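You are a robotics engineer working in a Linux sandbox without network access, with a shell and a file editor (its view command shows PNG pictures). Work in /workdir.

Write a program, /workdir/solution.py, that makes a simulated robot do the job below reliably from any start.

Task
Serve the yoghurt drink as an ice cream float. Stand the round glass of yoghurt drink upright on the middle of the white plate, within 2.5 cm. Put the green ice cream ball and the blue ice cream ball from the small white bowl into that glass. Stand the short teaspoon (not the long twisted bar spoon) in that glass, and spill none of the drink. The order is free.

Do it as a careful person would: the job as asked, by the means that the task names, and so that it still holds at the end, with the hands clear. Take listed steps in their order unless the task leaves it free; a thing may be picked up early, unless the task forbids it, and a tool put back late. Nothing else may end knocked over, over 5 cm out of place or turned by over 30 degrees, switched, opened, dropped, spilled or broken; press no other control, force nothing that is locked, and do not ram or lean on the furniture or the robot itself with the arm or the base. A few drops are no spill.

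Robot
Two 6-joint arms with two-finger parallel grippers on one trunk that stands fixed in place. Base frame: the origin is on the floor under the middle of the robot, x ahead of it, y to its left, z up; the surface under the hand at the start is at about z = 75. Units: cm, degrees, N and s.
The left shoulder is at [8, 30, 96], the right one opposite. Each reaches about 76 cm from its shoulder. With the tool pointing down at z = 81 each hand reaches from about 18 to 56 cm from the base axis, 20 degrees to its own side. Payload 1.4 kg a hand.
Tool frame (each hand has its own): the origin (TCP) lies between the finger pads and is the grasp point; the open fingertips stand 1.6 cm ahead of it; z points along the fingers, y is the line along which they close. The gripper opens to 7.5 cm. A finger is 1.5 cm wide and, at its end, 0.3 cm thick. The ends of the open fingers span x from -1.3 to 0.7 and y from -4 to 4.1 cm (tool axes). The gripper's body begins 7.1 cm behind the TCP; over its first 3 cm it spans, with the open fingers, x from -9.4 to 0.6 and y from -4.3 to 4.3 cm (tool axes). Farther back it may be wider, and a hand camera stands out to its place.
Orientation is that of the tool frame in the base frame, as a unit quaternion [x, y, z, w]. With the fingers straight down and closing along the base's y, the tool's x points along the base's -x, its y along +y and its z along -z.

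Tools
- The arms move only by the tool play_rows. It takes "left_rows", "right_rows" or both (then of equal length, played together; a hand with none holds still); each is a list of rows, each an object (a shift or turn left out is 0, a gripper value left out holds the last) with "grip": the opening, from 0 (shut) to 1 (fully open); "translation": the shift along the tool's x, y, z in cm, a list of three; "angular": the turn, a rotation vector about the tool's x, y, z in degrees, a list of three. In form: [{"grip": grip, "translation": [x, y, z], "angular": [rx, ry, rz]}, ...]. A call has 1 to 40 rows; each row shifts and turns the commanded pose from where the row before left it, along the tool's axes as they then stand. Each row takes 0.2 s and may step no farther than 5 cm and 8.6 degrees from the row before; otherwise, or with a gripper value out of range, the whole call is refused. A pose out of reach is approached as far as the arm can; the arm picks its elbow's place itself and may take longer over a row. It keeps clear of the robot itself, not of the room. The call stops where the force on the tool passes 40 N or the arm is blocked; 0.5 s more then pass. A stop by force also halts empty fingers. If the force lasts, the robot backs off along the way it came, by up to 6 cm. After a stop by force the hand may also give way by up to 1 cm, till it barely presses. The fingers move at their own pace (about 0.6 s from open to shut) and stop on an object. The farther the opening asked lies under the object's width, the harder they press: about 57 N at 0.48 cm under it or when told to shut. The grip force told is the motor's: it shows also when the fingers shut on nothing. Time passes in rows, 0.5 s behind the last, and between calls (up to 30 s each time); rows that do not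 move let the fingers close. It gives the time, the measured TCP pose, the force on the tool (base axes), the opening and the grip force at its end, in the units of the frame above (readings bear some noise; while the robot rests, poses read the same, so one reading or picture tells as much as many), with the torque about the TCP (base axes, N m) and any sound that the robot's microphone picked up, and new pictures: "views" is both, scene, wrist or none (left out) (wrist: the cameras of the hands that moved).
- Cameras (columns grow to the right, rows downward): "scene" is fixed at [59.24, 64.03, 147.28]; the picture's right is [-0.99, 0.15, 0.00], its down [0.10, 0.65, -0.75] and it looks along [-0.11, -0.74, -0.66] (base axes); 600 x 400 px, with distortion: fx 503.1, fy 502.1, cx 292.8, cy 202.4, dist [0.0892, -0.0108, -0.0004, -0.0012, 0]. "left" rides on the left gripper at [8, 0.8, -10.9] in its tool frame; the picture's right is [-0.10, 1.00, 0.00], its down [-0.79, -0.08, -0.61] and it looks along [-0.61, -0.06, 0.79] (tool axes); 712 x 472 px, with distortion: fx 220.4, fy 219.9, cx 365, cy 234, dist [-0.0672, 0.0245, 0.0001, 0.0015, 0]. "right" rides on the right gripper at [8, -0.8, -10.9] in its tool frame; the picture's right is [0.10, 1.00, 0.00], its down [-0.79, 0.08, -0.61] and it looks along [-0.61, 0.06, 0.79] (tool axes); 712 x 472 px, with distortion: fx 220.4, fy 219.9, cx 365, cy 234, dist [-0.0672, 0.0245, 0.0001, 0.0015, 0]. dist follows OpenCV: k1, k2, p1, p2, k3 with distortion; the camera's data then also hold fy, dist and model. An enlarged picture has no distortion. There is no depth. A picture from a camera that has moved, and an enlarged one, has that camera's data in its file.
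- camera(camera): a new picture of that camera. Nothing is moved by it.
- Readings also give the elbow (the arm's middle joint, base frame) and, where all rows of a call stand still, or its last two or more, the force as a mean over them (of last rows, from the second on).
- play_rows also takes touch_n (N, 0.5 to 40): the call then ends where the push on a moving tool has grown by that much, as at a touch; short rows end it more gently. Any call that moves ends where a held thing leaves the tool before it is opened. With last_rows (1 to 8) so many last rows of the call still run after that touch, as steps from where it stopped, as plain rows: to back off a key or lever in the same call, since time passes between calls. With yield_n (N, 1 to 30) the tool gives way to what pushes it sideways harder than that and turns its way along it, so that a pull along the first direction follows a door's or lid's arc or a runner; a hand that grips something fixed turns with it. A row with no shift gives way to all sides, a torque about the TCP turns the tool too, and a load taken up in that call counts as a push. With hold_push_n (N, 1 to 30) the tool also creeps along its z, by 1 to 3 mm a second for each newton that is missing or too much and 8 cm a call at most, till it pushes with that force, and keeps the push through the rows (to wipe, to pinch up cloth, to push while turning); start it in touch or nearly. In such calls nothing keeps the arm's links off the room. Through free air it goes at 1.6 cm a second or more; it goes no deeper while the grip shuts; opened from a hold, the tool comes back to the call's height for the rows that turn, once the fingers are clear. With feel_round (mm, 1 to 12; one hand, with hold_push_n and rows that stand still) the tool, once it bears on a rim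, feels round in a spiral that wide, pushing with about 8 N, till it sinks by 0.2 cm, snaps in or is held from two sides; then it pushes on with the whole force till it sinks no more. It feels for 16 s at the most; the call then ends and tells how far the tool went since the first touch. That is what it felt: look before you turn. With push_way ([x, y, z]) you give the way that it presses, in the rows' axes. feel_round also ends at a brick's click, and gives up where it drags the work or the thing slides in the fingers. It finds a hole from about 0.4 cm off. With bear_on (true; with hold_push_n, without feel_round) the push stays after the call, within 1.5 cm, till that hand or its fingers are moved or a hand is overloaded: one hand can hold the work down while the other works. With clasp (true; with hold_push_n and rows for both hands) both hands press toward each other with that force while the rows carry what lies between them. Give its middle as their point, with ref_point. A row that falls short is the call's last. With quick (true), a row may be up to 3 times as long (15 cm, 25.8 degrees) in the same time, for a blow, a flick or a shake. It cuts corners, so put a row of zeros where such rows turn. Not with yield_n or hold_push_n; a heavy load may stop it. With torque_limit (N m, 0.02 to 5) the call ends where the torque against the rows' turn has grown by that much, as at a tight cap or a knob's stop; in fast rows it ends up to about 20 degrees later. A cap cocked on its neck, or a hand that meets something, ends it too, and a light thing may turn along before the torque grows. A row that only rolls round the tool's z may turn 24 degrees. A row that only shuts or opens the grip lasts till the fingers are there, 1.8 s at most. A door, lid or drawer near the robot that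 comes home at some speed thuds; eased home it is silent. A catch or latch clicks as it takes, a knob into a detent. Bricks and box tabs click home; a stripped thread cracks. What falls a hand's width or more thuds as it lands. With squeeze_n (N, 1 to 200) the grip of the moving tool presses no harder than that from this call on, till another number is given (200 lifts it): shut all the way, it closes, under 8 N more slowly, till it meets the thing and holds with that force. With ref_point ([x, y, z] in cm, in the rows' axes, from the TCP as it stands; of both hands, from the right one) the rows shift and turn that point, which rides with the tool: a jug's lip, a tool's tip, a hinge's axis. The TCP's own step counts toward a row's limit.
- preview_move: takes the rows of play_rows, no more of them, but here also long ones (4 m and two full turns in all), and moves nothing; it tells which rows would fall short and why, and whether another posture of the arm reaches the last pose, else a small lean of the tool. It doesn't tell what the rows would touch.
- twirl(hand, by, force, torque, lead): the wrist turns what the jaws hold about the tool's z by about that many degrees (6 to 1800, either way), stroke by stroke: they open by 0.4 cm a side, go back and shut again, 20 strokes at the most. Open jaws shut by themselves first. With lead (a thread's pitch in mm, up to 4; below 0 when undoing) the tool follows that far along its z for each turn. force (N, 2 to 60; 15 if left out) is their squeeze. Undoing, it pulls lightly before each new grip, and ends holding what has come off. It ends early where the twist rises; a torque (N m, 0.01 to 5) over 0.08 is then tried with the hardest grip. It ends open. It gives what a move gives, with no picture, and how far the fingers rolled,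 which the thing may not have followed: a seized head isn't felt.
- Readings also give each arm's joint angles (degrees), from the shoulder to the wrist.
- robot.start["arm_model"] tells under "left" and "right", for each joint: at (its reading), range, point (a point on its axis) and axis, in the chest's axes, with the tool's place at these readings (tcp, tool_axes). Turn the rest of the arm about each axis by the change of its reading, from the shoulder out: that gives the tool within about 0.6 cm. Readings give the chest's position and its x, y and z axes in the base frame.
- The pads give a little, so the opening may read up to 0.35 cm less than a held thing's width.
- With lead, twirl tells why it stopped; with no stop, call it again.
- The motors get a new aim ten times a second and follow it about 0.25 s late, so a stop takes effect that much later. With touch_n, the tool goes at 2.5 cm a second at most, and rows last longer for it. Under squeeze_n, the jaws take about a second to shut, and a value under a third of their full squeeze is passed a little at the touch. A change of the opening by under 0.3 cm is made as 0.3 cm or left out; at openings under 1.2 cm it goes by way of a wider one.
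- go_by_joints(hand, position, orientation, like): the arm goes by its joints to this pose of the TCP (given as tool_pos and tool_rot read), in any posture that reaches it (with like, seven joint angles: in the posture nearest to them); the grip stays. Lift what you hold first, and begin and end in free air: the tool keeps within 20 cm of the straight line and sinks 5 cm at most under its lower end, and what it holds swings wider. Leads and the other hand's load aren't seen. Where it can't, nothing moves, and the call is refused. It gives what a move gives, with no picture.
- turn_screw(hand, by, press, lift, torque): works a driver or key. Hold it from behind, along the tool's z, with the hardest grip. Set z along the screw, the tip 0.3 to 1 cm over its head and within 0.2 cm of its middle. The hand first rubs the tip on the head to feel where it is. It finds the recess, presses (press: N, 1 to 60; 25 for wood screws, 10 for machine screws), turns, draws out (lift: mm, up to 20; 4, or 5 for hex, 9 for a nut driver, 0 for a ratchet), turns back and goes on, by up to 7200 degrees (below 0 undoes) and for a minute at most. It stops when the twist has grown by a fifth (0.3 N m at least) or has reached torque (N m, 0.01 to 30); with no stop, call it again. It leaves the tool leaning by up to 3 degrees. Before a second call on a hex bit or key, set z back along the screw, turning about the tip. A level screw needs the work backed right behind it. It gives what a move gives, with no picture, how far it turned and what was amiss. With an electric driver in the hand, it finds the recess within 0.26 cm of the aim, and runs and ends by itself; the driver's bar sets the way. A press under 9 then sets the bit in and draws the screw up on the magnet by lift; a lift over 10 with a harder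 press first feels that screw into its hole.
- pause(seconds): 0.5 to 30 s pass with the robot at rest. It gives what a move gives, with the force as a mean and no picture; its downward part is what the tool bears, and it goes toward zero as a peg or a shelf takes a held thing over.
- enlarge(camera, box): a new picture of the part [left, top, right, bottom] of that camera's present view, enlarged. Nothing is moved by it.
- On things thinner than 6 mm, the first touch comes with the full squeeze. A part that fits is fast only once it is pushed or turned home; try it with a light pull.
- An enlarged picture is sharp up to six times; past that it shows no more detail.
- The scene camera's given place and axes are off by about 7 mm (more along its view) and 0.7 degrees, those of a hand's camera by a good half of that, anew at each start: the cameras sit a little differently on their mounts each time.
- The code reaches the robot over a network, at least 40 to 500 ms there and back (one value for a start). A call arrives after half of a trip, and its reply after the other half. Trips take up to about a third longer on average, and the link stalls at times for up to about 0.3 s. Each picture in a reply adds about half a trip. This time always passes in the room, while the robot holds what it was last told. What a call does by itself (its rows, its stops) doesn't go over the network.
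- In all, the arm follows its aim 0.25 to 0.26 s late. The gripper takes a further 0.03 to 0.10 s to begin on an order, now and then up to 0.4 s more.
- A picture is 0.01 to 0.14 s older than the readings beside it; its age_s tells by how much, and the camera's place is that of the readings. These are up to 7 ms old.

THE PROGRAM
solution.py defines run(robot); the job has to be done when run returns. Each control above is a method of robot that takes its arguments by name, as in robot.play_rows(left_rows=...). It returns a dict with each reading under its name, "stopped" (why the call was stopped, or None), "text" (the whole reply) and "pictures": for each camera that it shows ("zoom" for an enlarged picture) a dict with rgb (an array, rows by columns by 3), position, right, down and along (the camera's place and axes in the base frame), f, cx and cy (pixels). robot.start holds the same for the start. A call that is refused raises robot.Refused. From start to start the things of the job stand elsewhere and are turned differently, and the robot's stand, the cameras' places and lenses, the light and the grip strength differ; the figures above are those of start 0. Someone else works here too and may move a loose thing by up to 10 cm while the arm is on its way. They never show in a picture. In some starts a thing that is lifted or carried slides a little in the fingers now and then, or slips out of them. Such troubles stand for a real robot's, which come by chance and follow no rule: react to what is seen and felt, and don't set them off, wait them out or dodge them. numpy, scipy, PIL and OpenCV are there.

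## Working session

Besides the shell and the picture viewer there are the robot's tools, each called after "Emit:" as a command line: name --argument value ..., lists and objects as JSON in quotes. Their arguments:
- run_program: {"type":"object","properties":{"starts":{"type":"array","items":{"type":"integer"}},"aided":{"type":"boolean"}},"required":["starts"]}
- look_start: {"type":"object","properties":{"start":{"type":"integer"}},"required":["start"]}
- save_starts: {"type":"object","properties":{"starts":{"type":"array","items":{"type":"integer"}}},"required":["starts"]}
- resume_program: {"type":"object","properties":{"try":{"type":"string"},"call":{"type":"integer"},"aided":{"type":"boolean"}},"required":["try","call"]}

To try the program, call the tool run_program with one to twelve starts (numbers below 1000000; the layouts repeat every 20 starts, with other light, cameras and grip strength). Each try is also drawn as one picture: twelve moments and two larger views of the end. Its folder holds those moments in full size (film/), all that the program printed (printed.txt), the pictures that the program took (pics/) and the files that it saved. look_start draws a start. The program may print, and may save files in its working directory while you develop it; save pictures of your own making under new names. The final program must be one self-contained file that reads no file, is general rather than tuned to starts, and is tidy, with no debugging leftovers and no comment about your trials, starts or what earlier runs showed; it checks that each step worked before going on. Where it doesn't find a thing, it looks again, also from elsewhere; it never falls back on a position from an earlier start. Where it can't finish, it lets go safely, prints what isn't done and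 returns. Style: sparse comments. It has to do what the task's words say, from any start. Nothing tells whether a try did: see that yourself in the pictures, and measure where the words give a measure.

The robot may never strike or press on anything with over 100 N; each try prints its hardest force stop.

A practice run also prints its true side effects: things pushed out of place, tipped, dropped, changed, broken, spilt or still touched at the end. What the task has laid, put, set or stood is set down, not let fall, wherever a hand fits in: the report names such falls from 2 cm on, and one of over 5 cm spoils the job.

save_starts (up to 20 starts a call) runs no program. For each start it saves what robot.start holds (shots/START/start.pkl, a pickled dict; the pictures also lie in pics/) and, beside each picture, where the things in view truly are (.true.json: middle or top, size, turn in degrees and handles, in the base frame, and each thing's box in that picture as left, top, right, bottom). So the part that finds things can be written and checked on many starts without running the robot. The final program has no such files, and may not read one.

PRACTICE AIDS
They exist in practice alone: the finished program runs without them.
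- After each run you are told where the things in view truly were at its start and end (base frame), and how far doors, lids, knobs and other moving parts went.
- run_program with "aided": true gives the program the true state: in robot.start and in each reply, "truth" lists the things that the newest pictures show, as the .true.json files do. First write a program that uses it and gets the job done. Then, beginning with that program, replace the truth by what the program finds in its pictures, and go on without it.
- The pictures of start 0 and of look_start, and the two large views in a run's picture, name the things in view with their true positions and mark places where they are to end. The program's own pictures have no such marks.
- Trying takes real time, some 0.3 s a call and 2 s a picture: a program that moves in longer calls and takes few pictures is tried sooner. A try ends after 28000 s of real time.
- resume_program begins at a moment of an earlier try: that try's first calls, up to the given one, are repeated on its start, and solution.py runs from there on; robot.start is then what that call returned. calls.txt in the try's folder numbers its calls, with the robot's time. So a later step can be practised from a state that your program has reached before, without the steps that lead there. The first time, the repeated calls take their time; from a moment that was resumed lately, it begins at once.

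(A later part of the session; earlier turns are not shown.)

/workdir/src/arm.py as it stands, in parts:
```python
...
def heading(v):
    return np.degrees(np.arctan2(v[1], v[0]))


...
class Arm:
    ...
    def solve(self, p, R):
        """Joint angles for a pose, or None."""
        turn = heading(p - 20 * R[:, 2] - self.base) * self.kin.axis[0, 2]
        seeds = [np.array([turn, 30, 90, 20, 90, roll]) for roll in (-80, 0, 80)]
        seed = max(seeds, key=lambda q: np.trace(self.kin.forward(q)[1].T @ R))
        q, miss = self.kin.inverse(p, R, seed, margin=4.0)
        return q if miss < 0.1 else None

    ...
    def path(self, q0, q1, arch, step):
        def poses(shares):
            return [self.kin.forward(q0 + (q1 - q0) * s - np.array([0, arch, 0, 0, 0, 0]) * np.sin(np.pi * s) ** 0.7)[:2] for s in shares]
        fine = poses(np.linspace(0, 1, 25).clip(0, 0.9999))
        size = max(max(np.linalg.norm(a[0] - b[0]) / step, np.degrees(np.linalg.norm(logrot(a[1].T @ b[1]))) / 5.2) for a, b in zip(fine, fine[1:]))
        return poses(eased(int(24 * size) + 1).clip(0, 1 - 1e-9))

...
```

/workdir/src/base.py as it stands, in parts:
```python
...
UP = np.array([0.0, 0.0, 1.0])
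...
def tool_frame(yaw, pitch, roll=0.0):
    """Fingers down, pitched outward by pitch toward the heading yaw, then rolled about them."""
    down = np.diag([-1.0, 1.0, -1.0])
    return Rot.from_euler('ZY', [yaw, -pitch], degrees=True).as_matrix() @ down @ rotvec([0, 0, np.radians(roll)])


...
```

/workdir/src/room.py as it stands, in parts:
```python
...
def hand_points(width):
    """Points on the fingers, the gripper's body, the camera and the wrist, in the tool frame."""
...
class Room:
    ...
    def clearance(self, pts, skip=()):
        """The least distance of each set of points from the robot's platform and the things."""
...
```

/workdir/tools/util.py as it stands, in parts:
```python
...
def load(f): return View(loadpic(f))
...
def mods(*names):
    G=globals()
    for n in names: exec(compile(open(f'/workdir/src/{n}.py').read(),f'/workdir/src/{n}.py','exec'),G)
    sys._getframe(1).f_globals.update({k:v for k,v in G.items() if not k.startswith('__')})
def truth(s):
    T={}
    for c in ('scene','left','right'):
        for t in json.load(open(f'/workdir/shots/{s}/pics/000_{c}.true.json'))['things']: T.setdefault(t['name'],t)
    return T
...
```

```bash
cd /workdir && python3 - <<'E'
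import re,glob,numpy as np
for d in sorted(glob.glob('runs/011_start*')):
    for l in open(d+'/moves.txt'):
        m=re.match(r'\s+\. (\d+) (.) n=(\d+) p=\[(.*?)\] lag=\[(.*?)\] \[(.*?)\] F=(\[.*?\]) w=(\S+)',l)
        if m:
            lag=np.array(m.group(5).split(),float); w=float(m.group(8))
            if not(6<w<7.35) and (lag[2]>1.5 or np.hypot(*lag[:2])>1.2 or lag[2]<-1.7): print(d[14:],l.strip()[:150])
E
awk '/spoon plan/{f=1} f' runs/011_start0/moves.txt | cut -c1-150 | grep -v 'fit\|TRUE'
```

```text
1 . 112 r n=11 p=[39.85 12.17 84.35] lag=[-0.22 -0.37 -2.41] [-0.3 -0.4  0.5] F=[0.1, 0.9, -0.9] w=0.08 58.7  ["right hand out of reach, approached as f
1 . 163 l n=3 p=[40.42 -8.84 86.7 ] lag=[ 0.54 -0.64  1.7 ] [-1.9 -1.8  0.2] F=[0.1, -0.4, 3.8] w=0.71 29.9
11 . 127 r n=4 p=[24.26  5.72 77.43] lag=[-1.11  0.38  1.75] [0.9 2.7 0.4] F=[-2.9, -1.2, 8.0] w=3.7 0.1
11 . 147 l n=13 p=[26.68  7.54 85.84] lag=[-0.24  0.11 -2.27] [ 0.1  0.8 -0.1] F=[0.2, 0.4, -1.0] w=0.0 41.8 stopped in row 11 (left hand): the held thin
15 . 179 l n=3 p=[39.42  1.67 87.  ] lag=[ 0.98 -0.71  1.84] [-2.2 -2.7  0.1] F=[-1.2, 0.7, 6.6] w=0.18 32.2
16 . 149 l n=3 p=[43.71  1.57 85.97] lag=[ 0.6  -0.52  1.53] [-1.4 -2.1 -0.1] F=[-0.5, 0.0, 4.8] w=0.18 30.8
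2 . 142 l n=12 p=[48.01 10.6  87.17] lag=[ 1.64 -0.54  0.01] [-1.6 -4.7 -0. ] F=[-9.7, 2.9, -1.9] w=0.03 0.0
2 . 157 l n=2 p=[41.91 10.48 76.62] lag=[ 0.34 -0.14  1.61] [-0.6 -0.8  0.2] F=[-2.6, 2.3, 5.8] w=3.17 0.0
2 . 159 l n=6 p=[41.89 10.06 76.58] lag=[ 0.32 -0.56  1.57] [-1.5 -0.6  0.1] F=[1.3, -0.4, 6.0] w=0.53 29.8
2 . 194 r n=2 p=[45.98  8.63 76.96] lag=[0.57 0.17 1.53] [ 1.2 -0.3 -0.6] F=[2.9, -0.1, 3.3] w=3.3 0.0
2 . 198 r n=13 p=[45.29  8.16 84.63] lag=[-0.12 -0.3  -3.1 ] [-0.1  1.4 -0.3] F=[0.4, -0.8, 0.1] w=0.0 46.0 stopped in row 11 (right hand): the held thi
3 . 111 l n=2 p=[36.74 23.48 77.  ] lag=[ 0.09 -0.09  1.52] [-0.  -0.1 -0.4] F=[-3.8, 0.3, 6.8] w=3.18 0.0
3 . 140 l n=3 p=[36.98 24.49 80.38] lag=[ 0.5  -0.26  3.  ] [ 1.4 -1.4 -0.7] F=[0.3, -3.1, 12.1] w=3.18 0.3
3 . 141 l n=2 p=[37.02 24.58 80.23] lag=[ 0.7  -0.24  3.25] [ 2.2 -1.8 -0.7] F=[1.9, -3.6, 14.8] w=3.22 0.5
3 . 142 l n=2 p=[37.03 24.63 80.11] lag=[ 0.89 -0.21  3.53] [ 2.5 -2.1 -0.9] F=[0.3, -5.2, 17.3] w=3.22 0.7
3 . 143 l n=2 p=[37.05 24.73 79.92] lag=[ 1.1  -0.1   3.74] [ 3.1 -2.7 -0.9] F=[0.8, -5.0, 16.8] w=3.22 0.1
3 . 144 l n=2 p=[37.08 24.81 79.73] lag=[1.33 0.05 3.95] [ 3.8 -3.2 -1.1] F=[-1.0, -5.2, 19.5] w=3.22 0.3
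3 . 145 l n=2 p=[37.09 24.82 79.57] lag=[1.55 0.17 4.19] [ 4.4 -3.8 -1.2] F=[-0.5, -5.2, 20.6] w=3.22 1.2
3 . 146 l n=2 p=[37.1  24.93 79.39] lag=[1.78 0.41 4.41] [ 5.  -4.3 -1.3] F=[-1.4, -5.4, 22.5] w=3.22 1.6
3 . 147 l n=2 p=[37.15 24.92 79.25] lag=[2.06 0.58 4.67] [ 5.5 -4.8 -1.3] F=[-1.7, -4.3, 23.1] w=3.26 1.7
3 . 148 l n=2 p=[37.14 24.97 79.08] lag=[2.31 0.82 4.9 ] [ 6.3 -5.1 -1.3] F=[-1.8, -3.8, 25.0] w=3.26 1.7
3 . 149 l n=2 p=[37.08 25.03 78.78] lag=[2.51 1.09 5.  ] [ 7.1 -5.8 -1.2] F=[-0.3, -3.6, 25.2] w=3.26 2.9
3 . 150 l n=2 p=[37.1  25.08 78.58] lag=[2.74 1.39 5.2 ] [ 7.9 -6.2 -1.1] F=[-1.8, -1.8, 26.8] w=3.26 3.6
3 . 151 l n=2 p=[37.14 25.12 78.31] lag=[3.01 1.71 5.33] [ 8.8 -6.9 -0.9] F=[-1.3, -2.4, 28.9] w=3.29 4.1
3 . 152 l n=2 p=[37.1  25.11 78.  ] lag=[3.22 2.   5.42] [ 9.4 -7.1 -0.5] F=[-1.6, -2.3, 28.9] w=3.29 4.6
3 . 153 l n=2 p=[37.15 25.15 77.67] lag=[3.5  2.34 5.49] [10.4 -7.7 -0.5] F=[-1.0, -0.9, 29.9] w=3.29 5.1
3 . 154 l n=2 p=[37.23 25.07 77.47] lag=[3.84 2.58 5.69] [11.1 -8.4 -0.2] F=[-1.6, -0.9, 30.3] w=3.29 5.9
3 . 155 l n=2 p=[37.3  24.14 77.06] lag=[4.22 1.92 5.68] [11.2 -9.6 -1.4] F=[-2.8, -4.7, 31.9] w=3.29 4.5
3 . 156 l n=3 p=[37.23 24.2  77.  ] lag=[4.5  1.7  6.02] [11.1 -9.9 -1.4] F=[-0.7, -6.3, 34.5] w=3.29 4.7
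3 . 157 l n=2 p=[37.2  24.3  76.83] lag=[4.78 1.55 6.25] [ 11.4 -10.6  -1.4] F=[-2.2, -6.0, 36.6] w=3.29 5.0
3 . 158 l n=2 p=[37.22 25.46 77.42] lag=[5.08 2.52 7.24] [ 15.7 -11.7  -1.8] F=[-2.0, -0.5, 2.5] w=3.18 0.1 stopped in row 2 (left hand): the force on t
3 . 168 l n=2 p=[37.2  24.4  79.19] lag=[ 1.3  -0.44  1.29] [ 0.6 -2.9 -2. ] F=[0.3, -5.9, 11.4] w=3.15 0.0  ['stops so far: 1, the hardest at 40 N']
3 . 169 l n=2 p=[37.24 24.44 79.02] lag=[ 1.74 -0.49  1.52] [ 0.8 -3.7 -2.1] F=[1.3, -6.6, 13.1] w=3.15 0.0  ['stops so far: 1, the hardest at 40 N']
3 . 170 l n=2 p=[37.28 24.5  78.86] lag=[ 2.18 -0.49  1.76] [ 0.9 -4.7 -2.2] F=[1.8, -6.2, 13.4] w=3.15 0.2  ['stops so far: 1, the hardest at 40 N']
3 . 171 l n=2 p=[37.34 24.59 78.65] lag=[ 2.64 -0.42  1.95] [ 1.6 -5.7 -2.6] F=[1.3, -5.9, 14.8] w=3.15 0.1  ['stops so far: 1, the hardest at 40 N']
3 . 172 l n=2 p=[37.42 24.65 78.44] lag=[ 3.12 -0.33  2.14] [ 1.7 -6.6 -2.7] F=[2.3, -5.9, 17.6] w=3.15 0.1  ['stops so far: 1, the hardest at 40 N']
3 . 173 l n=2 p=[37.5 24.7 78.2] lag=[ 3.6  -0.21  2.3 ] [ 2.1 -7.7 -2.8] F=[2.6, -5.2, 17.5] w=3.18 0.1  ['stops so far: 1, the hardest at 40 N']
3 . 174 l n=2 p=[37.4  24.85 77.87] lag=[3.9  0.04 2.37] [ 3.1 -8.5 -3.1] F=[1.5, -6.0, 18.7] w=3.18 0.0  ['stops so far: 1, the hardest at 40 N']
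3 . 175 l n=2 p=[37.49 24.84 77.62] lag=[4.39 0.21 2.52] [ 3.5 -9.6 -2.7] F=[2.0, -5.2, 19.4] w=3.18 0.7  ['stops so far: 1, the hardest at 40 N']
3 . 176 l n=2 p=[37.58 24.93 77.4 ] lag=[4.88 0.48 2.7 ] [  4.3 -10.4  -2.6] F=[1.9, -5.4, 20.9] w=3.18 0.9  ['stops so far: 1, the hardest at 40 N']
3 . 177 l n=3 p=[37.54 24.56 76.87] lag=[5.24 0.35 2.57] [  3.4 -10.9  -2.2] F=[1.3, 0.1, 1.9] w=3.18 0.0 stopped in row 3 (left hand): the force on the
3 . 184 l n=7 p=[37.29 24.74 82.52] lag=[-0.18 -0.25  2.2 ] [ 0.  -0.  -1.6] F=[-1.5, -3.8, 10.9] w=3.15 0.1  ['stops so far: 2, the hardest at 40 N']
3 . 186 l n=5 p=[37.33 24.76 82.03] lag=[-0.13 -0.55  6.02] [ 0.5  0.2 -0.5] F=[-9.0, -3.6, 27.6] w=3.15 0.0  ['stops so far: 2, the hardest at 40 N']
3 . 187 l n=2 p=[37.25 24.79 81.89] lag=[-0.17 -0.7   6.28] [ 0.6  0.5 -0.5] F=[-8.6, -4.3, 29.5] w=3.15 0.1  ['stops so far: 2, the hardest at 40 N']
3 . 188 l n=2 p=[37.24 24.8  81.88] lag=[-0.2  -0.85  6.67] [ 0.6  0.8 -0.4] F=[-6.4, -5.2, 30.5] w=3.15 0.2  ['stops so far: 2, the hardest at 40 N']
3 . 189 l n=2 p=[37.24 24.82 81.85] lag=[-0.22 -0.99  7.04] [ 0.7  0.8 -0.4] F=[-6.9, -4.4, 32.4] w=3.15 0.1  ['stops so far: 2, the hardest at 40 N']
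3 . 190 l n=2 p=[37.19 24.87 81.82] lag=[-0.29 -1.08  7.41] [ 0.7  1.  -0.4] F=[-7.7, -6.4, 33.4] w=3.15 0.1  ['stops so far: 2, the hardest at 40 N']
3 . 191 l n=2 p=[37.21 24.87 81.85] lag=[-0.32 -1.2   7.84] [ 0.7  1.4 -0.4] F=[-9.5, -6.4, 34.9] w=3.15 0.1  ['stops so far: 2, the hardest at 40 N']
3 . 193 l n=6 p=[37.3  25.32 81.76] lag=[-0.23 -0.75  7.75] [ 1.2  1.4 -0. ] F=[-7.9, -4.6, 33.6] w=0.0 1.8  ['stops so far: 2, the hardest at 40 N']
3 . 194 l n=7 p=[37.25 25.92 82.6 ] lag=[-0.28 -0.15  2.35] [0.8 0.6 0.2] F=[0.8, -2.8, 12.7] w=0.0 2.6  ['stops so far: 2, the hardest at 40 N']
3 . 195 l n=15 p=[33.05  1.34 89.7 ] lag=[-0.06  0.44 -2.54] [-0.4  1.   0.3] F=[5.8, -5.5, -0.3] w=7.47 0.1  ['stops so far: 2, the hardest at 40 N']
4 . 152 l n=3 p=[45.62 -8.25 87.55] lag=[ 0.46 -0.53  1.75] [-1.5 -1.8  0.2] F=[1.0, -0.6, 5.4] w=0.15 29.8
4 . 154 l n=4 p=[45.68 -8.24 87.69] lag=[ 0.52 -0.52  1.89] [-1.6 -1.9  0.1] F=[-0.3, -0.7, 0.4] w=2.45 0.1
6 . 146 l n=3 p=[26.19 -0.34 86.88] lag=[ 0.79 -1.1   1.82] [-2.9 -2.1 -0.4] F=[-0.2, -2.2, 4.1] w=0.7 39.1
6 . 147 l n=3 p=[26.23 -0.52 86.78] lag=[ 0.99 -1.61  2.32] [-4.3 -2.8 -0.8] F=[-1.2, 0.7, 6.2] w=0.7 38.2
6 . 149 l n=4 p=[26.35 -0.24 86.41] lag=[ 1.11 -1.33  1.95] [-3.7 -3.1 -0.6] F=[-1.2, 0.5, 4.8] w=3.04 0.5
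7 . 105 r n=9 p=[42.35 15.79 83.86] lag=[ 0.58 -2.01  4.6 ] [ 0.7 -0.1  4.8] F=[-1.4, -4.1, -0.2] w=3.3 0.0  ["right hand out of reach, approached as fa
7 . 107 r n=5 p=[42.34 15.71 84.74] lag=[-0.01 -0.08 -3.26] [ 0.1 -0.1 -0.1] F=[-2.5, -4.0, 2.2] w=3.3 0.0  ["right hand out of reach, approached as far
7 . 119 r n=8 p=[42.51 15.68 83.18] lag=[ 0.59 -1.93  2.91] [0.1 0.1 2.5] F=[-2.2, -4.9, -0.1] w=3.3 0.1  ["right hand out of reach, approached as far a
7 . 121 r n=5 p=[42.26 15.43 84.21] lag=[-0.25 -0.25 -3.79] [-0.4  0.2 -0.1] F=[1.4, 2.6, -1.6] w=3.3 0.1  ["right hand out of reach, approached as far 
7 . 133 r n=9 p=[42.71 15.68 84.1 ] lag=[ 1.   -2.11  4.68] [ 0.3 -0.3  3. ] F=[-2.8, -6.3, 2.0] w=3.3 0.0  ["right hand out of reach, approached as far
7 . 135 r n=4 p=[42.51 15.38 85.28] lag=[-0.2  -0.31 -2.72] [-0.4  0.2 -0.2] F=[-0.7, -0.6, -0.1] w=3.3 0.0  ["right hand out of reach, approached as fa
7 . 147 r n=8 p=[42.73 15.62 83.49] lag=[ 0.75 -1.8   4.12] [ 0.5 -0.4  3.9] F=[-1.8, -4.2, 2.7] w=3.3 0.1  ["right hand out of reach, approached as far
7 . 149 r n=5 p=[42.53 15.4  83.76] lag=[-0.21 -0.24 -4.24] [-0.5  0.4 -0. ] F=[0.3, -0.5, 0.7] w=3.3 0.0  ["right hand out of reach, approached as far 
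7 . 161 r n=8 p=[43.15 15.35 85.61] lag=[ 1.21 -2.19  6.24] [ 1.  -0.7  5.6] F=[-2.0, -4.4, 0.3] w=3.3 0.1  ["right hand out of reach, approached as far
7 . 163 r n=3 p=[42.99 15.14 85.75] lag=[-0.16 -0.22 -2.25] [-0.7  0.5  0. ] F=[-2.4, -3.8, -0.2] w=3.3 0.1  ["right hand out of reach, approached as fa
7 . 174 r n=8 p=[42.5  16.02 83.68] lag=[ 0.72 -1.8   4.15] [ 0.8 -0.3  2.6] F=[-1.2, -2.8, 1.3] w=3.3 0.1  ["right hand out of reach, approached as far
7 . 176 r n=5 p=[42.44 15.93 84.29] lag=[-0.06 -0.09 -3.71] [-0.1  0.1 -0.1] F=[0.3, 0.1, 1.0] w=3.3 0.0  ["right hand out of reach, approached as far a
9 . 68 r n=8 p=[60.01 -5.29 78.42] lag=[0.49 0.43 1.76] [ 1.1 -1.3 -0.1] F=[5.2, 3.7, 3.6] w=3.6 0.1
[102 185s] spoon plan left z [ 0.31  0.34 -0.89] slant 25
    . 103 l n=29 p=[32.46 19.02 86.81] lag=[0.17 0.08 0.14] [-0.6 -0.   0.5] F=[0.9, -0.5, 1.0] w=3.16 0.0  
    . 105 l n=7 p=[33.82 18.95 80.29] lag=[ 0.08 -0.17  0.27] [-0.8 -0.3  0.2] F=[-1.5, -0.9, 1.9] w=3.16 0.1  
    . 107 l n=3 p=[33.66 19.01 78.17] lag=[ 0.18 -0.04  0.27] [-0.5 -0.  -0.2] F=[-2.4, 2.7, 2.9] w=3.16 0.1  
    . 108 l n=2 p=[33.5  19.08 77.72] lag=[0.07 0.1  0.22] [-0.1  0.4 -0.2] F=[0.1, 2.0, 2.5] w=3.16 0.0  
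    . 109 l n=2 p=[33.43 19.04 77.25] lag=[-0.04  0.18  0.15] [-0.   0.5  0.1] F=[-0.3, 2.6, 2.3] w=3.16 0.1  
    . 110 l n=2 p=[33.48 19.09 77.23] lag=[-0.07  0.32  0.53] [ 0.6  0.1 -0.1] F=[-4.2, 3.6, 7.1] w=3.14 0.1  
    . 111 l n=2 p=[33.48 19.1  77.24] lag=[-0.13  0.45  0.94] [ 1.4 -0.5 -0.2] F=[-6.7, 2.3, 9.3] w=3.14 0.1  
[111 204s] spoon touch True [-0.09  0.21  0.57]
    . 113 l n=6 p=[34.04 18.6  76.99] lag=[ 0.43 -0.05  0.69] [ 0.  -1.4 -0.1] F=[-2.3, 0.9, 5.7] w=0.67 39.5  
    . 115 l n=13 p=[33.54 19.07 87.94] lag=[-0.07  0.42 -0.37] [ 0.9  0.3 -0. ] F=[-0.4, 0.0, -3.1] w=0.67 39.9  
    . 116 l n=33 p=[30.86  5.74 97.54] lag=[ 0.05  0.23 -0.1 ] [ 0.9  0.2 -0.3] F=[1.1, 0.2, -0.6] w=0.67 39.9  
    . 118 l n=4 p=[33.42  4.13 97.69] lag=[-0.38  0.34 -0.31] [ 0.8  0.8 -0.1] F=[-3.2, 3.0, -0.5] w=0.67 39.4  
    . 119 l n=1 p=[33.96  3.94 98.07] lag=[-0.28  0.27 -0.15] [0.5 0.5 0.1] F=[-2.2, 0.4, -0.1] w=0.67 39.9  
    . 121 l n=4 p=[36.66  1.55 97.71] lag=[-0.39  0.43 -0.24] [0.6 0.6 0.1] F=[-2.8, 2.4, -1.6] w=0.67 39.7  
    . 123 l n=3 p=[37.08  1.14 97.55] lag=[-0.04  0.12  0.3 ] [ 0.1 -0.1  0.1] F=[-2.3, 0.7, 1.0] w=0.67 39.7  
    . 124 l n=3 p=[36.91  1.25 96.87] lag=[-0.03  0.09  0.32] [ 0.1 -0.   0.1] F=[0.4, -1.3, 1.9] w=0.67 39.7  
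    . 125 l n=3 p=[36.87  1.36 96.25] lag=[0.01 0.12 0.4 ] [ 0.1 -0.1  0.1] F=[0.0, -0.7, 2.7] w=0.67 40.2  
    . 126 l n=3 p=[36.87  1.35 95.61] lag=[0.07 0.09 0.46] [-0.  -0.1  0.1] F=[-0.7, -0.3, 3.4] w=0.67 39.6  
    . 127 l n=3 p=[36.81  1.39 94.78] lag=[0.07 0.11 0.33] [ 0.1 -0.1  0.1] F=[-1.3, 2.4, 0.8] w=0.67 39.3  
    . 128 l n=3 p=[36.77  1.41 94.09] lag=[0.05 0.13 0.34] [ 0.1 -0.1  0.1] F=[0.3, 0.0, 1.8] w=0.67 39.7  
    . 129 l n=3 p=[36.74  1.39 93.46] lag=[0.02 0.13 0.41] [ 0.1 -0.1  0.1] F=[0.0, 0.6, 1.5] w=0.67 39.9  
    . 130 l n=3 p=[36.8   1.34 92.72] lag=[0.06 0.08 0.37] [-0.  -0.1  0.1] F=[-0.4, -0.8, 2.7] w=0.67 39.6  
    . 132 l n=3 p=[36.45  1.66 91.94] lag=[0.06 0.03 0.19] [ 0.  0. -0.] F=[1.4, -1.3, 2.2] w=0.67 39.4  
    . 133 l n=3 p=[36.26  1.81 91.42] lag=[0.01 0.01 0.27] [ 0.1 -0.1  0.1] F=[1.0, -2.2, 2.8] w=0.67 39.7  
    . 134 l n=3 p=[36.27  1.89 90.85] lag=[0.05 0.   0.3 ] [-0.   0.   0.1] F=[-0.5, -0.7, 2.1] w=0.67 39.7  
    . 135 l n=3 p=[36.25  1.99 90.24] lag=[0.07 0.07 0.29] [-0.1  0.1  0.2] F=[-1.0, -0.4, 1.3] w=0.67 39.9  
    . 136 l n=3 p=[36.24  1.98 89.76] lag=[0.08 0.08 0.41] [-0.  -0.1  0.1] F=[-0.4, -0.6, 2.4] w=0.67 39.7  
    . 137 l n=3 p=[36.26  1.94 89.11] lag=[0.12 0.06 0.36] [-0.  -0.1  0.1] F=[-0.2, 0.0, 2.1] w=0.67 40.1  
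    . 138 l n=3 p=[36.23  1.99 88.59] lag=[0.12 0.1  0.44] [-0.  -0.1  0.1] F=[0.5, -0.3, 2.3] w=0.67 40.3  
    . 139 l n=3 p=[36.23  1.93 87.92] lag=[0.13 0.06 0.37] [-0.  -0.1  0.1] F=[0.2, 0.1, 2.8] w=0.67 39.2  
    . 140 l n=3 p=[36.14  1.98 87.37] lag=[0.05 0.1  0.42] [-0.  -0.1  0.1] F=[-0.5, 0.7, 2.7] w=0.67 39.1  
    . 141 l n=3 p=[36.19  1.92 86.72] lag=[0.06 0.05 0.37] [-0.  -0.1  0.1] F=[-0.5, 0.6, 2.7] w=0.67 39.5  
    . 142 l n=3 p=[36.23  1.98 85.93] lag=[0.09 0.1  0.18] [0.1 0.2 0.1] F=[-0.2, -0.5, 2.3] w=0.67 40.1  
    . 143 l n=3 p=[36.2   1.94 85.58] lag=[0.07 0.07 0.43] [-0.1  0.1  0. ] F=[-1.1, 0.5, 2.4] w=0.67 39.8  
    . 144 l n=3 p=[36.55  1.69 85.49] lag=[ 0.41 -0.18  0.94] [-0.8 -0.8  0.1] F=[-2.7, 2.8, 4.3] w=0.67 39.7  
    . 145 l n=3 p=[36.7   1.47 85.41] lag=[ 0.77 -0.56  1.46] [-1.9 -2.  -0. ] F=[-1.1, 0.1, 6.0] w=0.67 39.7  
[145 253s] spoon in True [-0.07  0.09 -0.89]
    . 147 l n=4 p=[36.67  1.5  85.3 ] lag=[ 0.74 -0.53  1.35] [-1.9 -2.   0. ] F=[0.5, -0.5, 4.1] w=2.97 0.1  
    . 148 l n=10 p=[31.92  6.17 88.09] lag=[ 0.22 -0.11  0.14] [-0.4 -0.5  0.1] F=[2.2, -4.0, -1.6] w=2.97 0.0  
    . 149 l n=6 p=[31.64  6.44 93.4 ] lag=[-0.06  0.16 -0.46] [0.3 0.2 0.2] F=[-1.0, 0.2, -2.6] w=2.97 0.1  
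    . 150 l n=7 p=[31.79  6.05 93.64] lag=[0.06 0.19 0.14] [-0.3  0.  -0.1] F=[-2.2, 1.4, -1.2] w=7.5 0.0  
[151 264s] afloat [0.95, 0.63] handle 1.0 ['blue', 'glass', 'green', 'spoon']
[151 264s] off the middle [-0.26  0.28  1.03]
    . 152 l n=5 p=[ 26.38  11.15 102.35] lag=[ 0.22  0.06 -0.3 ] [ 0.6  0.4 -0.2] F=[-1.4, 3.2, -3.3] w=7.5 0.1  
    . 153 l n=18 p=[ 23.91  51.12 102.51] lag=[ 0.13 -0.05 -0.14] [-0.1  0.4 -0.2] F=[3.7, 2.2, 2.6] w=7.5 0.1  
[153 271s] spent {'play_rows': (112, 1121), 'camera': (41, 123)} 1287
```

```bash
cd /workdir && for s in 0 1 4 6 9 15 16 19; do echo "== $s"; awk '/spoon touch/{f=1} /afloat/{f=0} f' runs/011_start$s/moves.txt | grep 'fit glass\|spoon in\|trouble' | sed -E 's/tilt \[[^]]*\] //' | cut -c1-130 | head -14; done; python3 - <<'E'
import re,glob,numpy as np
S=[]
for d in sorted(glob.glob('/workdir/runs/011_start*')):
    for l in open(d+'/moves.txt'):
        m=re.match(r'\[(\d+) .*fit (glass|bowl|plate) .*score (\S+)\s+d=\[(.*?)\]',l)
        if m: S.append((m.group(2),float(m.group(3)),np.hypot(*np.array(m.group(4).split(),float)[:2]),d[-7:],m.group(1)))
for k in ('glass','bowl','plate'):
    s=np.array([x[1] for x in S if x[0]==k]); print(k,len(s),np.percentile(s,[0,2,5,10,25,50,90]),[(round(x[1],2),round(x[2],1),x[3],x[4]) for x in S if x[0]==k and x[2]>2.2])
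E
```

```text
== 0
[117 218s] fit glass [34.61  2.9  75.95] score 0.58  d=[0.11 0.3  0.35] tcp [30.89  5.67 97.54]
[120 222s] fit glass [34.64  3.05 75.9 ] score 0.68  d=[0.14 0.45 0.3 ] tcp [34.04  3.94 98.09]
[131 234s] fit glass [34.61  2.94 75.94] score 0.65  d=[0.11 0.34 0.34] tcp [36.81  1.3  92.73]
[145 253s] spoon in True [-0.07  0.09 -0.89]
[146 253s] fit glass [35.35  2.46 75.87] score 0.51  d=[ 0.45 -0.04  0.47] tcp [36.72  1.45 85.42]
[146 253s] fit glass [35.36  2.46 75.87] score 0.51  d=[ 0.46 -0.04  0.47] tcp [36.72  1.45 85.42]
[151 264s] fit glass [34.51  2.98 75.86] score 0.67  d=[-0.09  0.28  0.26] tcp [31.78  5.99 93.61]
== 1
[111 178s] trouble the teaspoon was missed
[114 184s] fit glass [38.93 -8.11 75.65] score 0.71  d=[ 0.13 -0.81  0.05] tcp [ 34.74 -10.63  91.68]
[136 228s] fit glass [39.25 -7.04 75.56] score 0.56  d=[ 0.45  0.26 -0.04] tcp [35.28 -3.79 97.91]
[136 228s] fit glass [39.23 -7.01 75.57] score 0.56  d=[ 0.43  0.29 -0.03] tcp [35.28 -3.79 97.91]
[139 232s] fit glass [39.06 -6.99 75.77] score 0.62  d=[0.26 0.31 0.17] tcp [38.33 -6.27 97.43]
[151 244s] fit glass [38.94 -7.21 75.88] score 0.62  d=[0.14 0.09 0.28] tcp [40.69 -9.14 92.63]
[163 259s] spoon in True [-0.21  0.23  0.51]
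[164 259s] fit glass [39.04 -7.39 75.78] score 0.53  d=[ 0.24 -0.09  0.18] tcp [40.44 -8.91 86.73]
[164 259s] fit glass [39.1  -7.62 75.72] score 0.53  d=[ 0.3  -0.32  0.12] tcp [40.44 -8.91 86.73]
[169 269s] fit glass [38.68 -6.82 76.02] score 0.66  d=[-0.12  0.48  0.42] tcp [35.58 -3.41 93.65]
== 4
[126 195s] fit glass [43.98 -6.29 76.82] score 0.62  d=[-0.12 -0.39  1.22] tcp [39.96 -1.47 98.42]
[129 198s] fit glass [43.67 -6.24 76.8 ] score 0.6  d=[-0.43 -0.34  1.2 ] tcp [43.39 -5.6  98.7 ]
[140 210s] fit glass [44.04 -6.39 76.76] score 0.66  d=[-0.06 -0.49  1.16] tcp [45.98 -8.35 93.54]
[152 225s] spoon in True [-0.24  0.17  0.47]
[153 225s] fit glass [43.96 -6.71 77.09] score 0.6  d=[-0.34 -0.51  1.59] tcp [45.71 -8.2  87.55]
[158 234s] fit glass [44.51 -6.48 75.66] score 0.64  d=[ 0.31 -0.48  0.06] tcp [40.27 -3.07 93.74]
== 6
[119 212s] fit glass [25.3   2.9  76.22] score 0.62  d=[-0.5   0.    0.62] tcp [24.92  9.05 97.76]
[122 215s] fit glass [25.63  2.37 76.42] score 0.64  d=[-0.17 -0.53  0.82] tcp [25.48  3.37 97.96]
[133 228s] fit glass [25.56  2.79 76.71] score 0.67  d=[-0.24 -0.11  1.11] tcp [26.07 -0.6  93.28]
[147 246s] spoon in True [0.23 0.06 0.05]
[148 246s] fit glass [25.65  1.92 76.51] score 0.53  d=[-0.15 -0.38  1.21] tcp [26.29 -0.56 86.79]
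[148 246s] fit glass [25.62  1.47 76.49] score 0.55  d=[-0.18 -0.83  1.19] tcp [26.29 -0.56 86.79]
[153 256s] fit glass [23.64  4.12 75.79] score 0.67  d=[-0.36 -0.28  0.19] tcp [22.98  5.67 93.62]
== 9
[150 271s] fit glass [47.47 14.13 75.43] score 0.62  d=[ 1.17 -0.27 -0.17] tcp [41.65 16.46 97.51]
[155 276s] fit glass [47.13 14.59 75.21] score 0.63  d=[ 0.83  0.19 -0.39] tcp [45.8  15.2  96.97]
[166 288s] fit glass [47.06 14.77 75.19] score 0.64  d=[ 0.66  0.37 -0.41] tcp [49.41 14.03 92.42]
[178 303s] spoon in True [-0.13  0.06  0.72]
[179 303s] fit glass [47.3  14.67 75.73] score 0.57  d=[0.4  0.37 0.43] tcp [49.45 14.06 86.39]
[179 303s] fit glass [47.06 14.72 75.78] score 0.59  d=[0.16 0.42 0.48] tcp [49.45 14.06 86.39]
[184 313s] fit glass [46.2  14.5  75.59] score 0.63  d=[ 0.1  -0.   -0.01] tcp [42.29 16.62 93.57]
== 15
[153 257s] fit glass [37.89  3.79 76.61] score 0.64  d=[ 0.09 -0.41  1.01] tcp [32.87  8.76 97.69]
[155 260s] fit glass [37.31  3.98 76.45] score 0.69  d=[-0.49 -0.22  0.85] tcp [36.73  3.95 98.73]
[166 273s] fit glass [37.3   4.   76.63] score 0.68  d=[-0.5  -0.2   1.03] tcp [39.52  1.71 93.27]
[179 291s] spoon in True [-0.06  0.    0.3 ]
[180 291s] fit glass [37.62  3.64 76.92] score 0.5  d=[-0.48 -0.26  1.62] tcp [39.45  1.69 87.07]
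[180 291s] fit glass [37.85  3.13 76.5 ] score 0.58  d=[-0.25 -0.77  1.2 ] tcp [39.45  1.69 87.07]
[185 301s] fit glass [35.96  5.07 75.75] score 0.58  d=[-0.24 -0.23  0.15] tcp [34.04  6.33 93.58]
== 16
[118 204s] fit glass [41.54  2.34 76.13] score 0.79  d=[0.24 0.24 0.53] tcp [36.82  6.56 97.94]
[123 208s] fit glass [41.79  2.21 75.95] score 0.85  d=[0.49 0.11 0.35] tcp [40.74  3.88 97.54]
[136 222s] fit glass [41.72  1.99 75.85] score 0.74  d=[ 0.42 -0.11  0.25] tcp [44.09  1.28 92.66]
[149 238s] spoon in True [-0.3   0.23  0.13]
[150 238s] fit glass [42.06  1.67 75.97] score 0.49  d=[ 0.56 -0.43  0.47] tcp [43.74  1.52 86.07]
[150 238s] fit glass [42.16  1.83 75.94] score 0.45  d=[ 0.66 -0.27  0.44] tcp [43.74  1.52 86.07]
[153 246s] fit glass [41.94  2.25 75.04] score 0.63  d=[ 0.54  0.05 -0.56] tcp [39.01  4.31 97.17]
[153 246s] trouble the glass has moved
[155 250s] fit glass [42.05  2.47 75.45] score 0.69  d=[ 0.65  0.27 -0.15] tcp [37.82  5.97 96.08]
[158 253s] fit glass [41.95  2.23 75.95] score 0.78  d=[0.55 0.03 0.35] tcp [41.83  3.54 96.74]
[169 265s] fit glass [41.7   2.01 75.86] score 0.75  d=[ 0.3  -0.19  0.26] tcp [44.29  1.37 92.7 ]
[182 281s] spoon in True [-0.29  0.23  0.21]
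[183 281s] fit glass [42.05  1.72 75.98] score 0.48  d=[ 0.55 -0.48  0.48] tcp [44.01  1.62 86.1 ]
[183 281s] fit glass [42.03  1.79 76.01] score 0.47  d=[ 0.53 -0.41  0.51] tcp [44.01  1.62 86.1 ]
== 19
[116 211s] fit glass [26.03 -1.62 76.05] score 0.64  d=[ 0.73 -1.42  0.45] tcp [25.81  5.24 97.06]
[119 214s] fit glass [26.34 -1.67 76.01] score 0.56  d=[ 1.04 -1.47  0.41] tcp [26.95  0.01 97.58]
[119 214s] fit glass [31.54 -9.95 76.35] score 0.45  d=[ 6.24 -9.75  0.75] tcp [26.95  0.01 97.58]
[129 227s] fit glass [26.37 -1.22 76.34] score 0.61  d=[ 1.07 -1.02  0.74] tcp [27.25 -3.92 92.69]
[141 242s] spoon in True [0.28 0.38 1.26]
[142 242s] fit glass [26.8  -1.65 76.3 ] score 0.47  d=[ 1.   -0.85  1.2 ] tcp [27.64 -3.63 87.17]
[142 242s] fit glass [26.9  -1.67 76.27] score 0.49  d=[ 1.1  -0.87  1.17] tcp [27.64 -3.63 87.17]
[145 251s] fit glass [25.35 -0.31 75.62] score 0.7  d=[ 0.05 -0.11  0.02] tcp [24.49  1.86 96.91]
[145 251s] trouble the glass has moved
[147 255s] fit glass [26.11 -1.7  76.04] score 0.65  d=[ 0.81 -1.5   0.44] tcp [25.68  5.27 96.81]
[150 258s] fit glass [26.43 -1.75 76.1 ] score 0.62  d=[ 1.13 -1.55  0.5 ] tcp [27.06 -0.02 97.48]
[161 271s] fit glass [26.36 -1.21 76.32] score 0.59  d=[ 1.06 -1.01  0.72] tcp [27.37 -3.95 92.45]
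[172 285s] spoon in True [0.26 0.45 1.  ]
[173 285s] fit glass [26.68 -1.57 76.3 ] score 0.48  d=[ 0.88 -0.87  1.2 ] tcp [27.63 -3.49 87.03]
glass 324 [0.45   0.4846 0.5215 0.56   0.6    0.65   0.74  ] [(0.45, np.float64(11.6), 'start19', '119'), (0.5, np.float64(4.5), 'start19', '173'), (0.49, np.float64(3.9), 'start19', '204')]
bowl 116 [0.45   0.48   0.4975 0.52   0.57   0.59   0.645 ] []
plate 83 [0.51   0.5996 0.69   0.7    0.72   0.75   0.78  ] []
```

```bash
cd /workdir && cat > /tmp/t16.py <<'E'
import sys; sys.path.insert(0,'/workdir/tools')
import util
from util import *
import time
mods('find','fit','see','arm','room','job')
util.log=lambda *a: None
class Fake: pass
def options(J,colour,opening=3.6,top=5):
    ball, hand = J.room.at[colour], hand_points(opening) - BALL_IN_HAND
    frames = [(pitch, turn, roll) for pitch in range(0,50,5) for turn in (range(-180, 180, 15) if pitch else [0])
              for roll in range(-180, 180, 10) if np.sin(np.radians(pitch)) * abs(np.sin(np.radians(roll))) < 0.25]
    tips=np.linalg.norm(hand, axis=1) < 3.0
    for arm in J.arms:
        Rs = np.array([tool_frame(heading(ball - arm.base) + turn, pitch, roll) for pitch, turn, roll in frames])
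        pts = ball + hand @ Rs.transpose(0, 2, 1)
        gap = J.room.clearance(pts + 0.4 * UP * tips[:, None], (colour, 'clutter'))
        wide = J.room.clearance(pts[:, hand[:, 2] < -5], set(J.room.at) - {'glass'})
        val=np.minimum(gap,0.8)-1.0*np.abs(Rs[:,2,1])+0.3*np.minimum(wide-2,0)
        n=0
        for k in np.argsort(-val)[:2500]:
            p=ball-Rs[k]@BALL_IN_HAND
            if np.linalg.norm((p-27*Rs[k][:,2]-arm.base)[:2])>56: continue
            if all(arm.solve(p + rise * UP, Rs[k]) is not None for rise in (0, 11)):
                print('  ',colour,arm.side,frames[k],'near %.2f far %.1f tilt %.2f'%(gap[k],wide[k],Rs[k][2,1])); n+=1
                if n>=top: break
for s in map(int,sys.argv[1:]):
    st=pickle.load(open(f'/workdir/shots/{s}/start.pkl','rb')); T={}
    for k in (s,s+20,s+40):
        for n,t in truth(k).items(): T.setdefault(n,t)
    r=Fake(); r.start=st; J=Job(r); at=J.room.at
    for n,m in (('plate','side plate'),('bowl','small bowl')): at[n]=np.r_[T[m]['centre'][:2],75.]
    at['glass']=at['plate']+0.6*UP
    for c in ('green','blue'): at[c]=np.array(T[c+' ice cream ball']['centre'],float)
    print(s,at)
    for c in ('green','blue'): options(J,c,top=3)
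    g=at.pop('green'); print(' alone'); options(J,'blue',top=3); at['green']=g; del at['blue']; options(J,'green',top=3)
E
time python3 /tmp/t16.py 9 0
```

```text
9 {'plate': array([46.5, 14.2, 75. ]), 'bowl': array([58.7, -3.5, 75. ]), 'glass': array([46.5, 14.2, 75.6]), 'green': array([59.4, -5.7, 76.7]), 'blue': array([58. , -1.4, 76.7])}
   green right (30, 45, -20) near -0.05 far 13.6 tilt -0.17
   green right (45, -60, 10) near -0.21 far 2.8 tilt 0.12
   green right (35, 45, -10) near -0.25 far 14.7 tilt -0.10
   green left (45, -30, 0) near 0.20 far 2.0 tilt 0.00
   green left (45, -30, -10) near 0.18 far 2.1 tilt -0.12
   green left (45, -30, 10) near 0.07 far 2.2 tilt 0.12
   blue right (40, 45, 0) near -0.14 far 12.1 tilt 0.00
   blue right (45, 60, -20) near 0.07 far 13.5 tilt -0.24
   blue right (45, 45, 0) near -0.18 far 12.8 tilt -0.00
   blue left (35, 15, 20) near -0.18 far 2.3 tilt 0.20
   blue left (35, 15, 10) near -0.32 far 3.8 tilt 0.10
   blue left (45, 15, 20) near -0.21 far 2.1 tilt 0.24
 alone
   blue right (40, 45, 0) near -0.14 far 12.1 tilt 0.00
   blue right (45, 60, -20) near 0.07 far 13.5 tilt -0.24
   blue right (45, 45, 0) near -0.18 far 12.8 tilt -0.00
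   blue left (35, 15, 20) near -0.18 far 2.3 tilt 0.20
   blue left (35, 15, 10) near -0.32 far 3.8 tilt 0.10
   blue left (45, 15, 20) near -0.21 far 2.1 tilt 0.24
   green right (30, 45, -20) near -0.05 far 13.6 tilt -0.17
   green right (45, -60, 10) near -0.21 far 2.8 tilt 0.12
   green right (35, 45, -10) near -0.25 far 14.7 tilt -0.10
   green left (45, -30, 0) near 0.20 far 2.0 tilt 0.00
   green left (45, -30, -10) near 0.18 far 2.1 tilt -0.12
   green left (45, -30, 10) near 0.07 far 2.2 tilt 0.12
0 {'plate': array([34.6,  2.8, 75. ]), 'bowl': array([ 34., -24.,  75.]), 'glass': array([34.6,  2.8, 75.6]), 'green': array([ 33. , -26. ,  76.7]), 'blue': array([ 35. , -22. ,  76.7])}
   green right (20, -120, -170) near 0.21 far 12.0 tilt -0.06
   green right (20, 45, -10) near 0.21 far 7.7 tilt -0.06
   green right (10, 45, -10) near 0.18 far 9.0 tilt -0.03
   green left (45, -45, 10) near 0.29 far 8.6 tilt 0.12
   green left (45, -30, 0) near 0.05 far 7.2 tilt 0.00
   green left (40, -30, 0) near 0.05 far 7.6 tilt 0.00
   blue right (45, 45, 0) near 0.36 far 7.9 tilt -0.00
   blue right (40, 45, 0) near 0.32 far 8.1 tilt 0.00
   blue right (35, 45, 0) near 0.32 far 8.3 tilt -0.00
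   blue left (40, -45, 0) near -0.29 far 4.2 tilt -0.00
   blue left (30, -15, 10) near -0.21 far 5.0 tilt 0.09
   blue left (35, -30, 10) near -0.21 far 4.1 tilt 0.10
 alone
   blue right (45, 45, 0) near 0.36 far 7.9 tilt -0.00
   blue right (40, 45, 0) near 0.32 far 8.1 tilt 0.00
   blue right (35, 45, 0) near 0.32 far 8.3 tilt -0.00
   blue left (40, -45, 0) near -0.29 far 4.2 tilt -0.00
   blue left (30, -15, 10) near -0.21 far 5.0 tilt 0.09
   blue left (35, -30, 10) near -0.21 far 4.1 tilt 0.10
   green right (20, 45, -10) near 0.21 far 7.7 tilt -0.06
   green right (20, -120, -170) near 0.21 far 12.0 tilt -0.06
   green right (10, 45, -10) near 0.18 far 9.0 tilt -0.03
   green left (45, -45, 10) near 0.29 far 8.6 tilt 0.12
   green left (45, -30, 0) near 0.05 far 7.2 tilt 0.00
   green left (40, -30, 0) near 0.05 far 7.6 tilt 0.00
real	0m10.716s
user	0m10.026s
sys	0m0.449s
```

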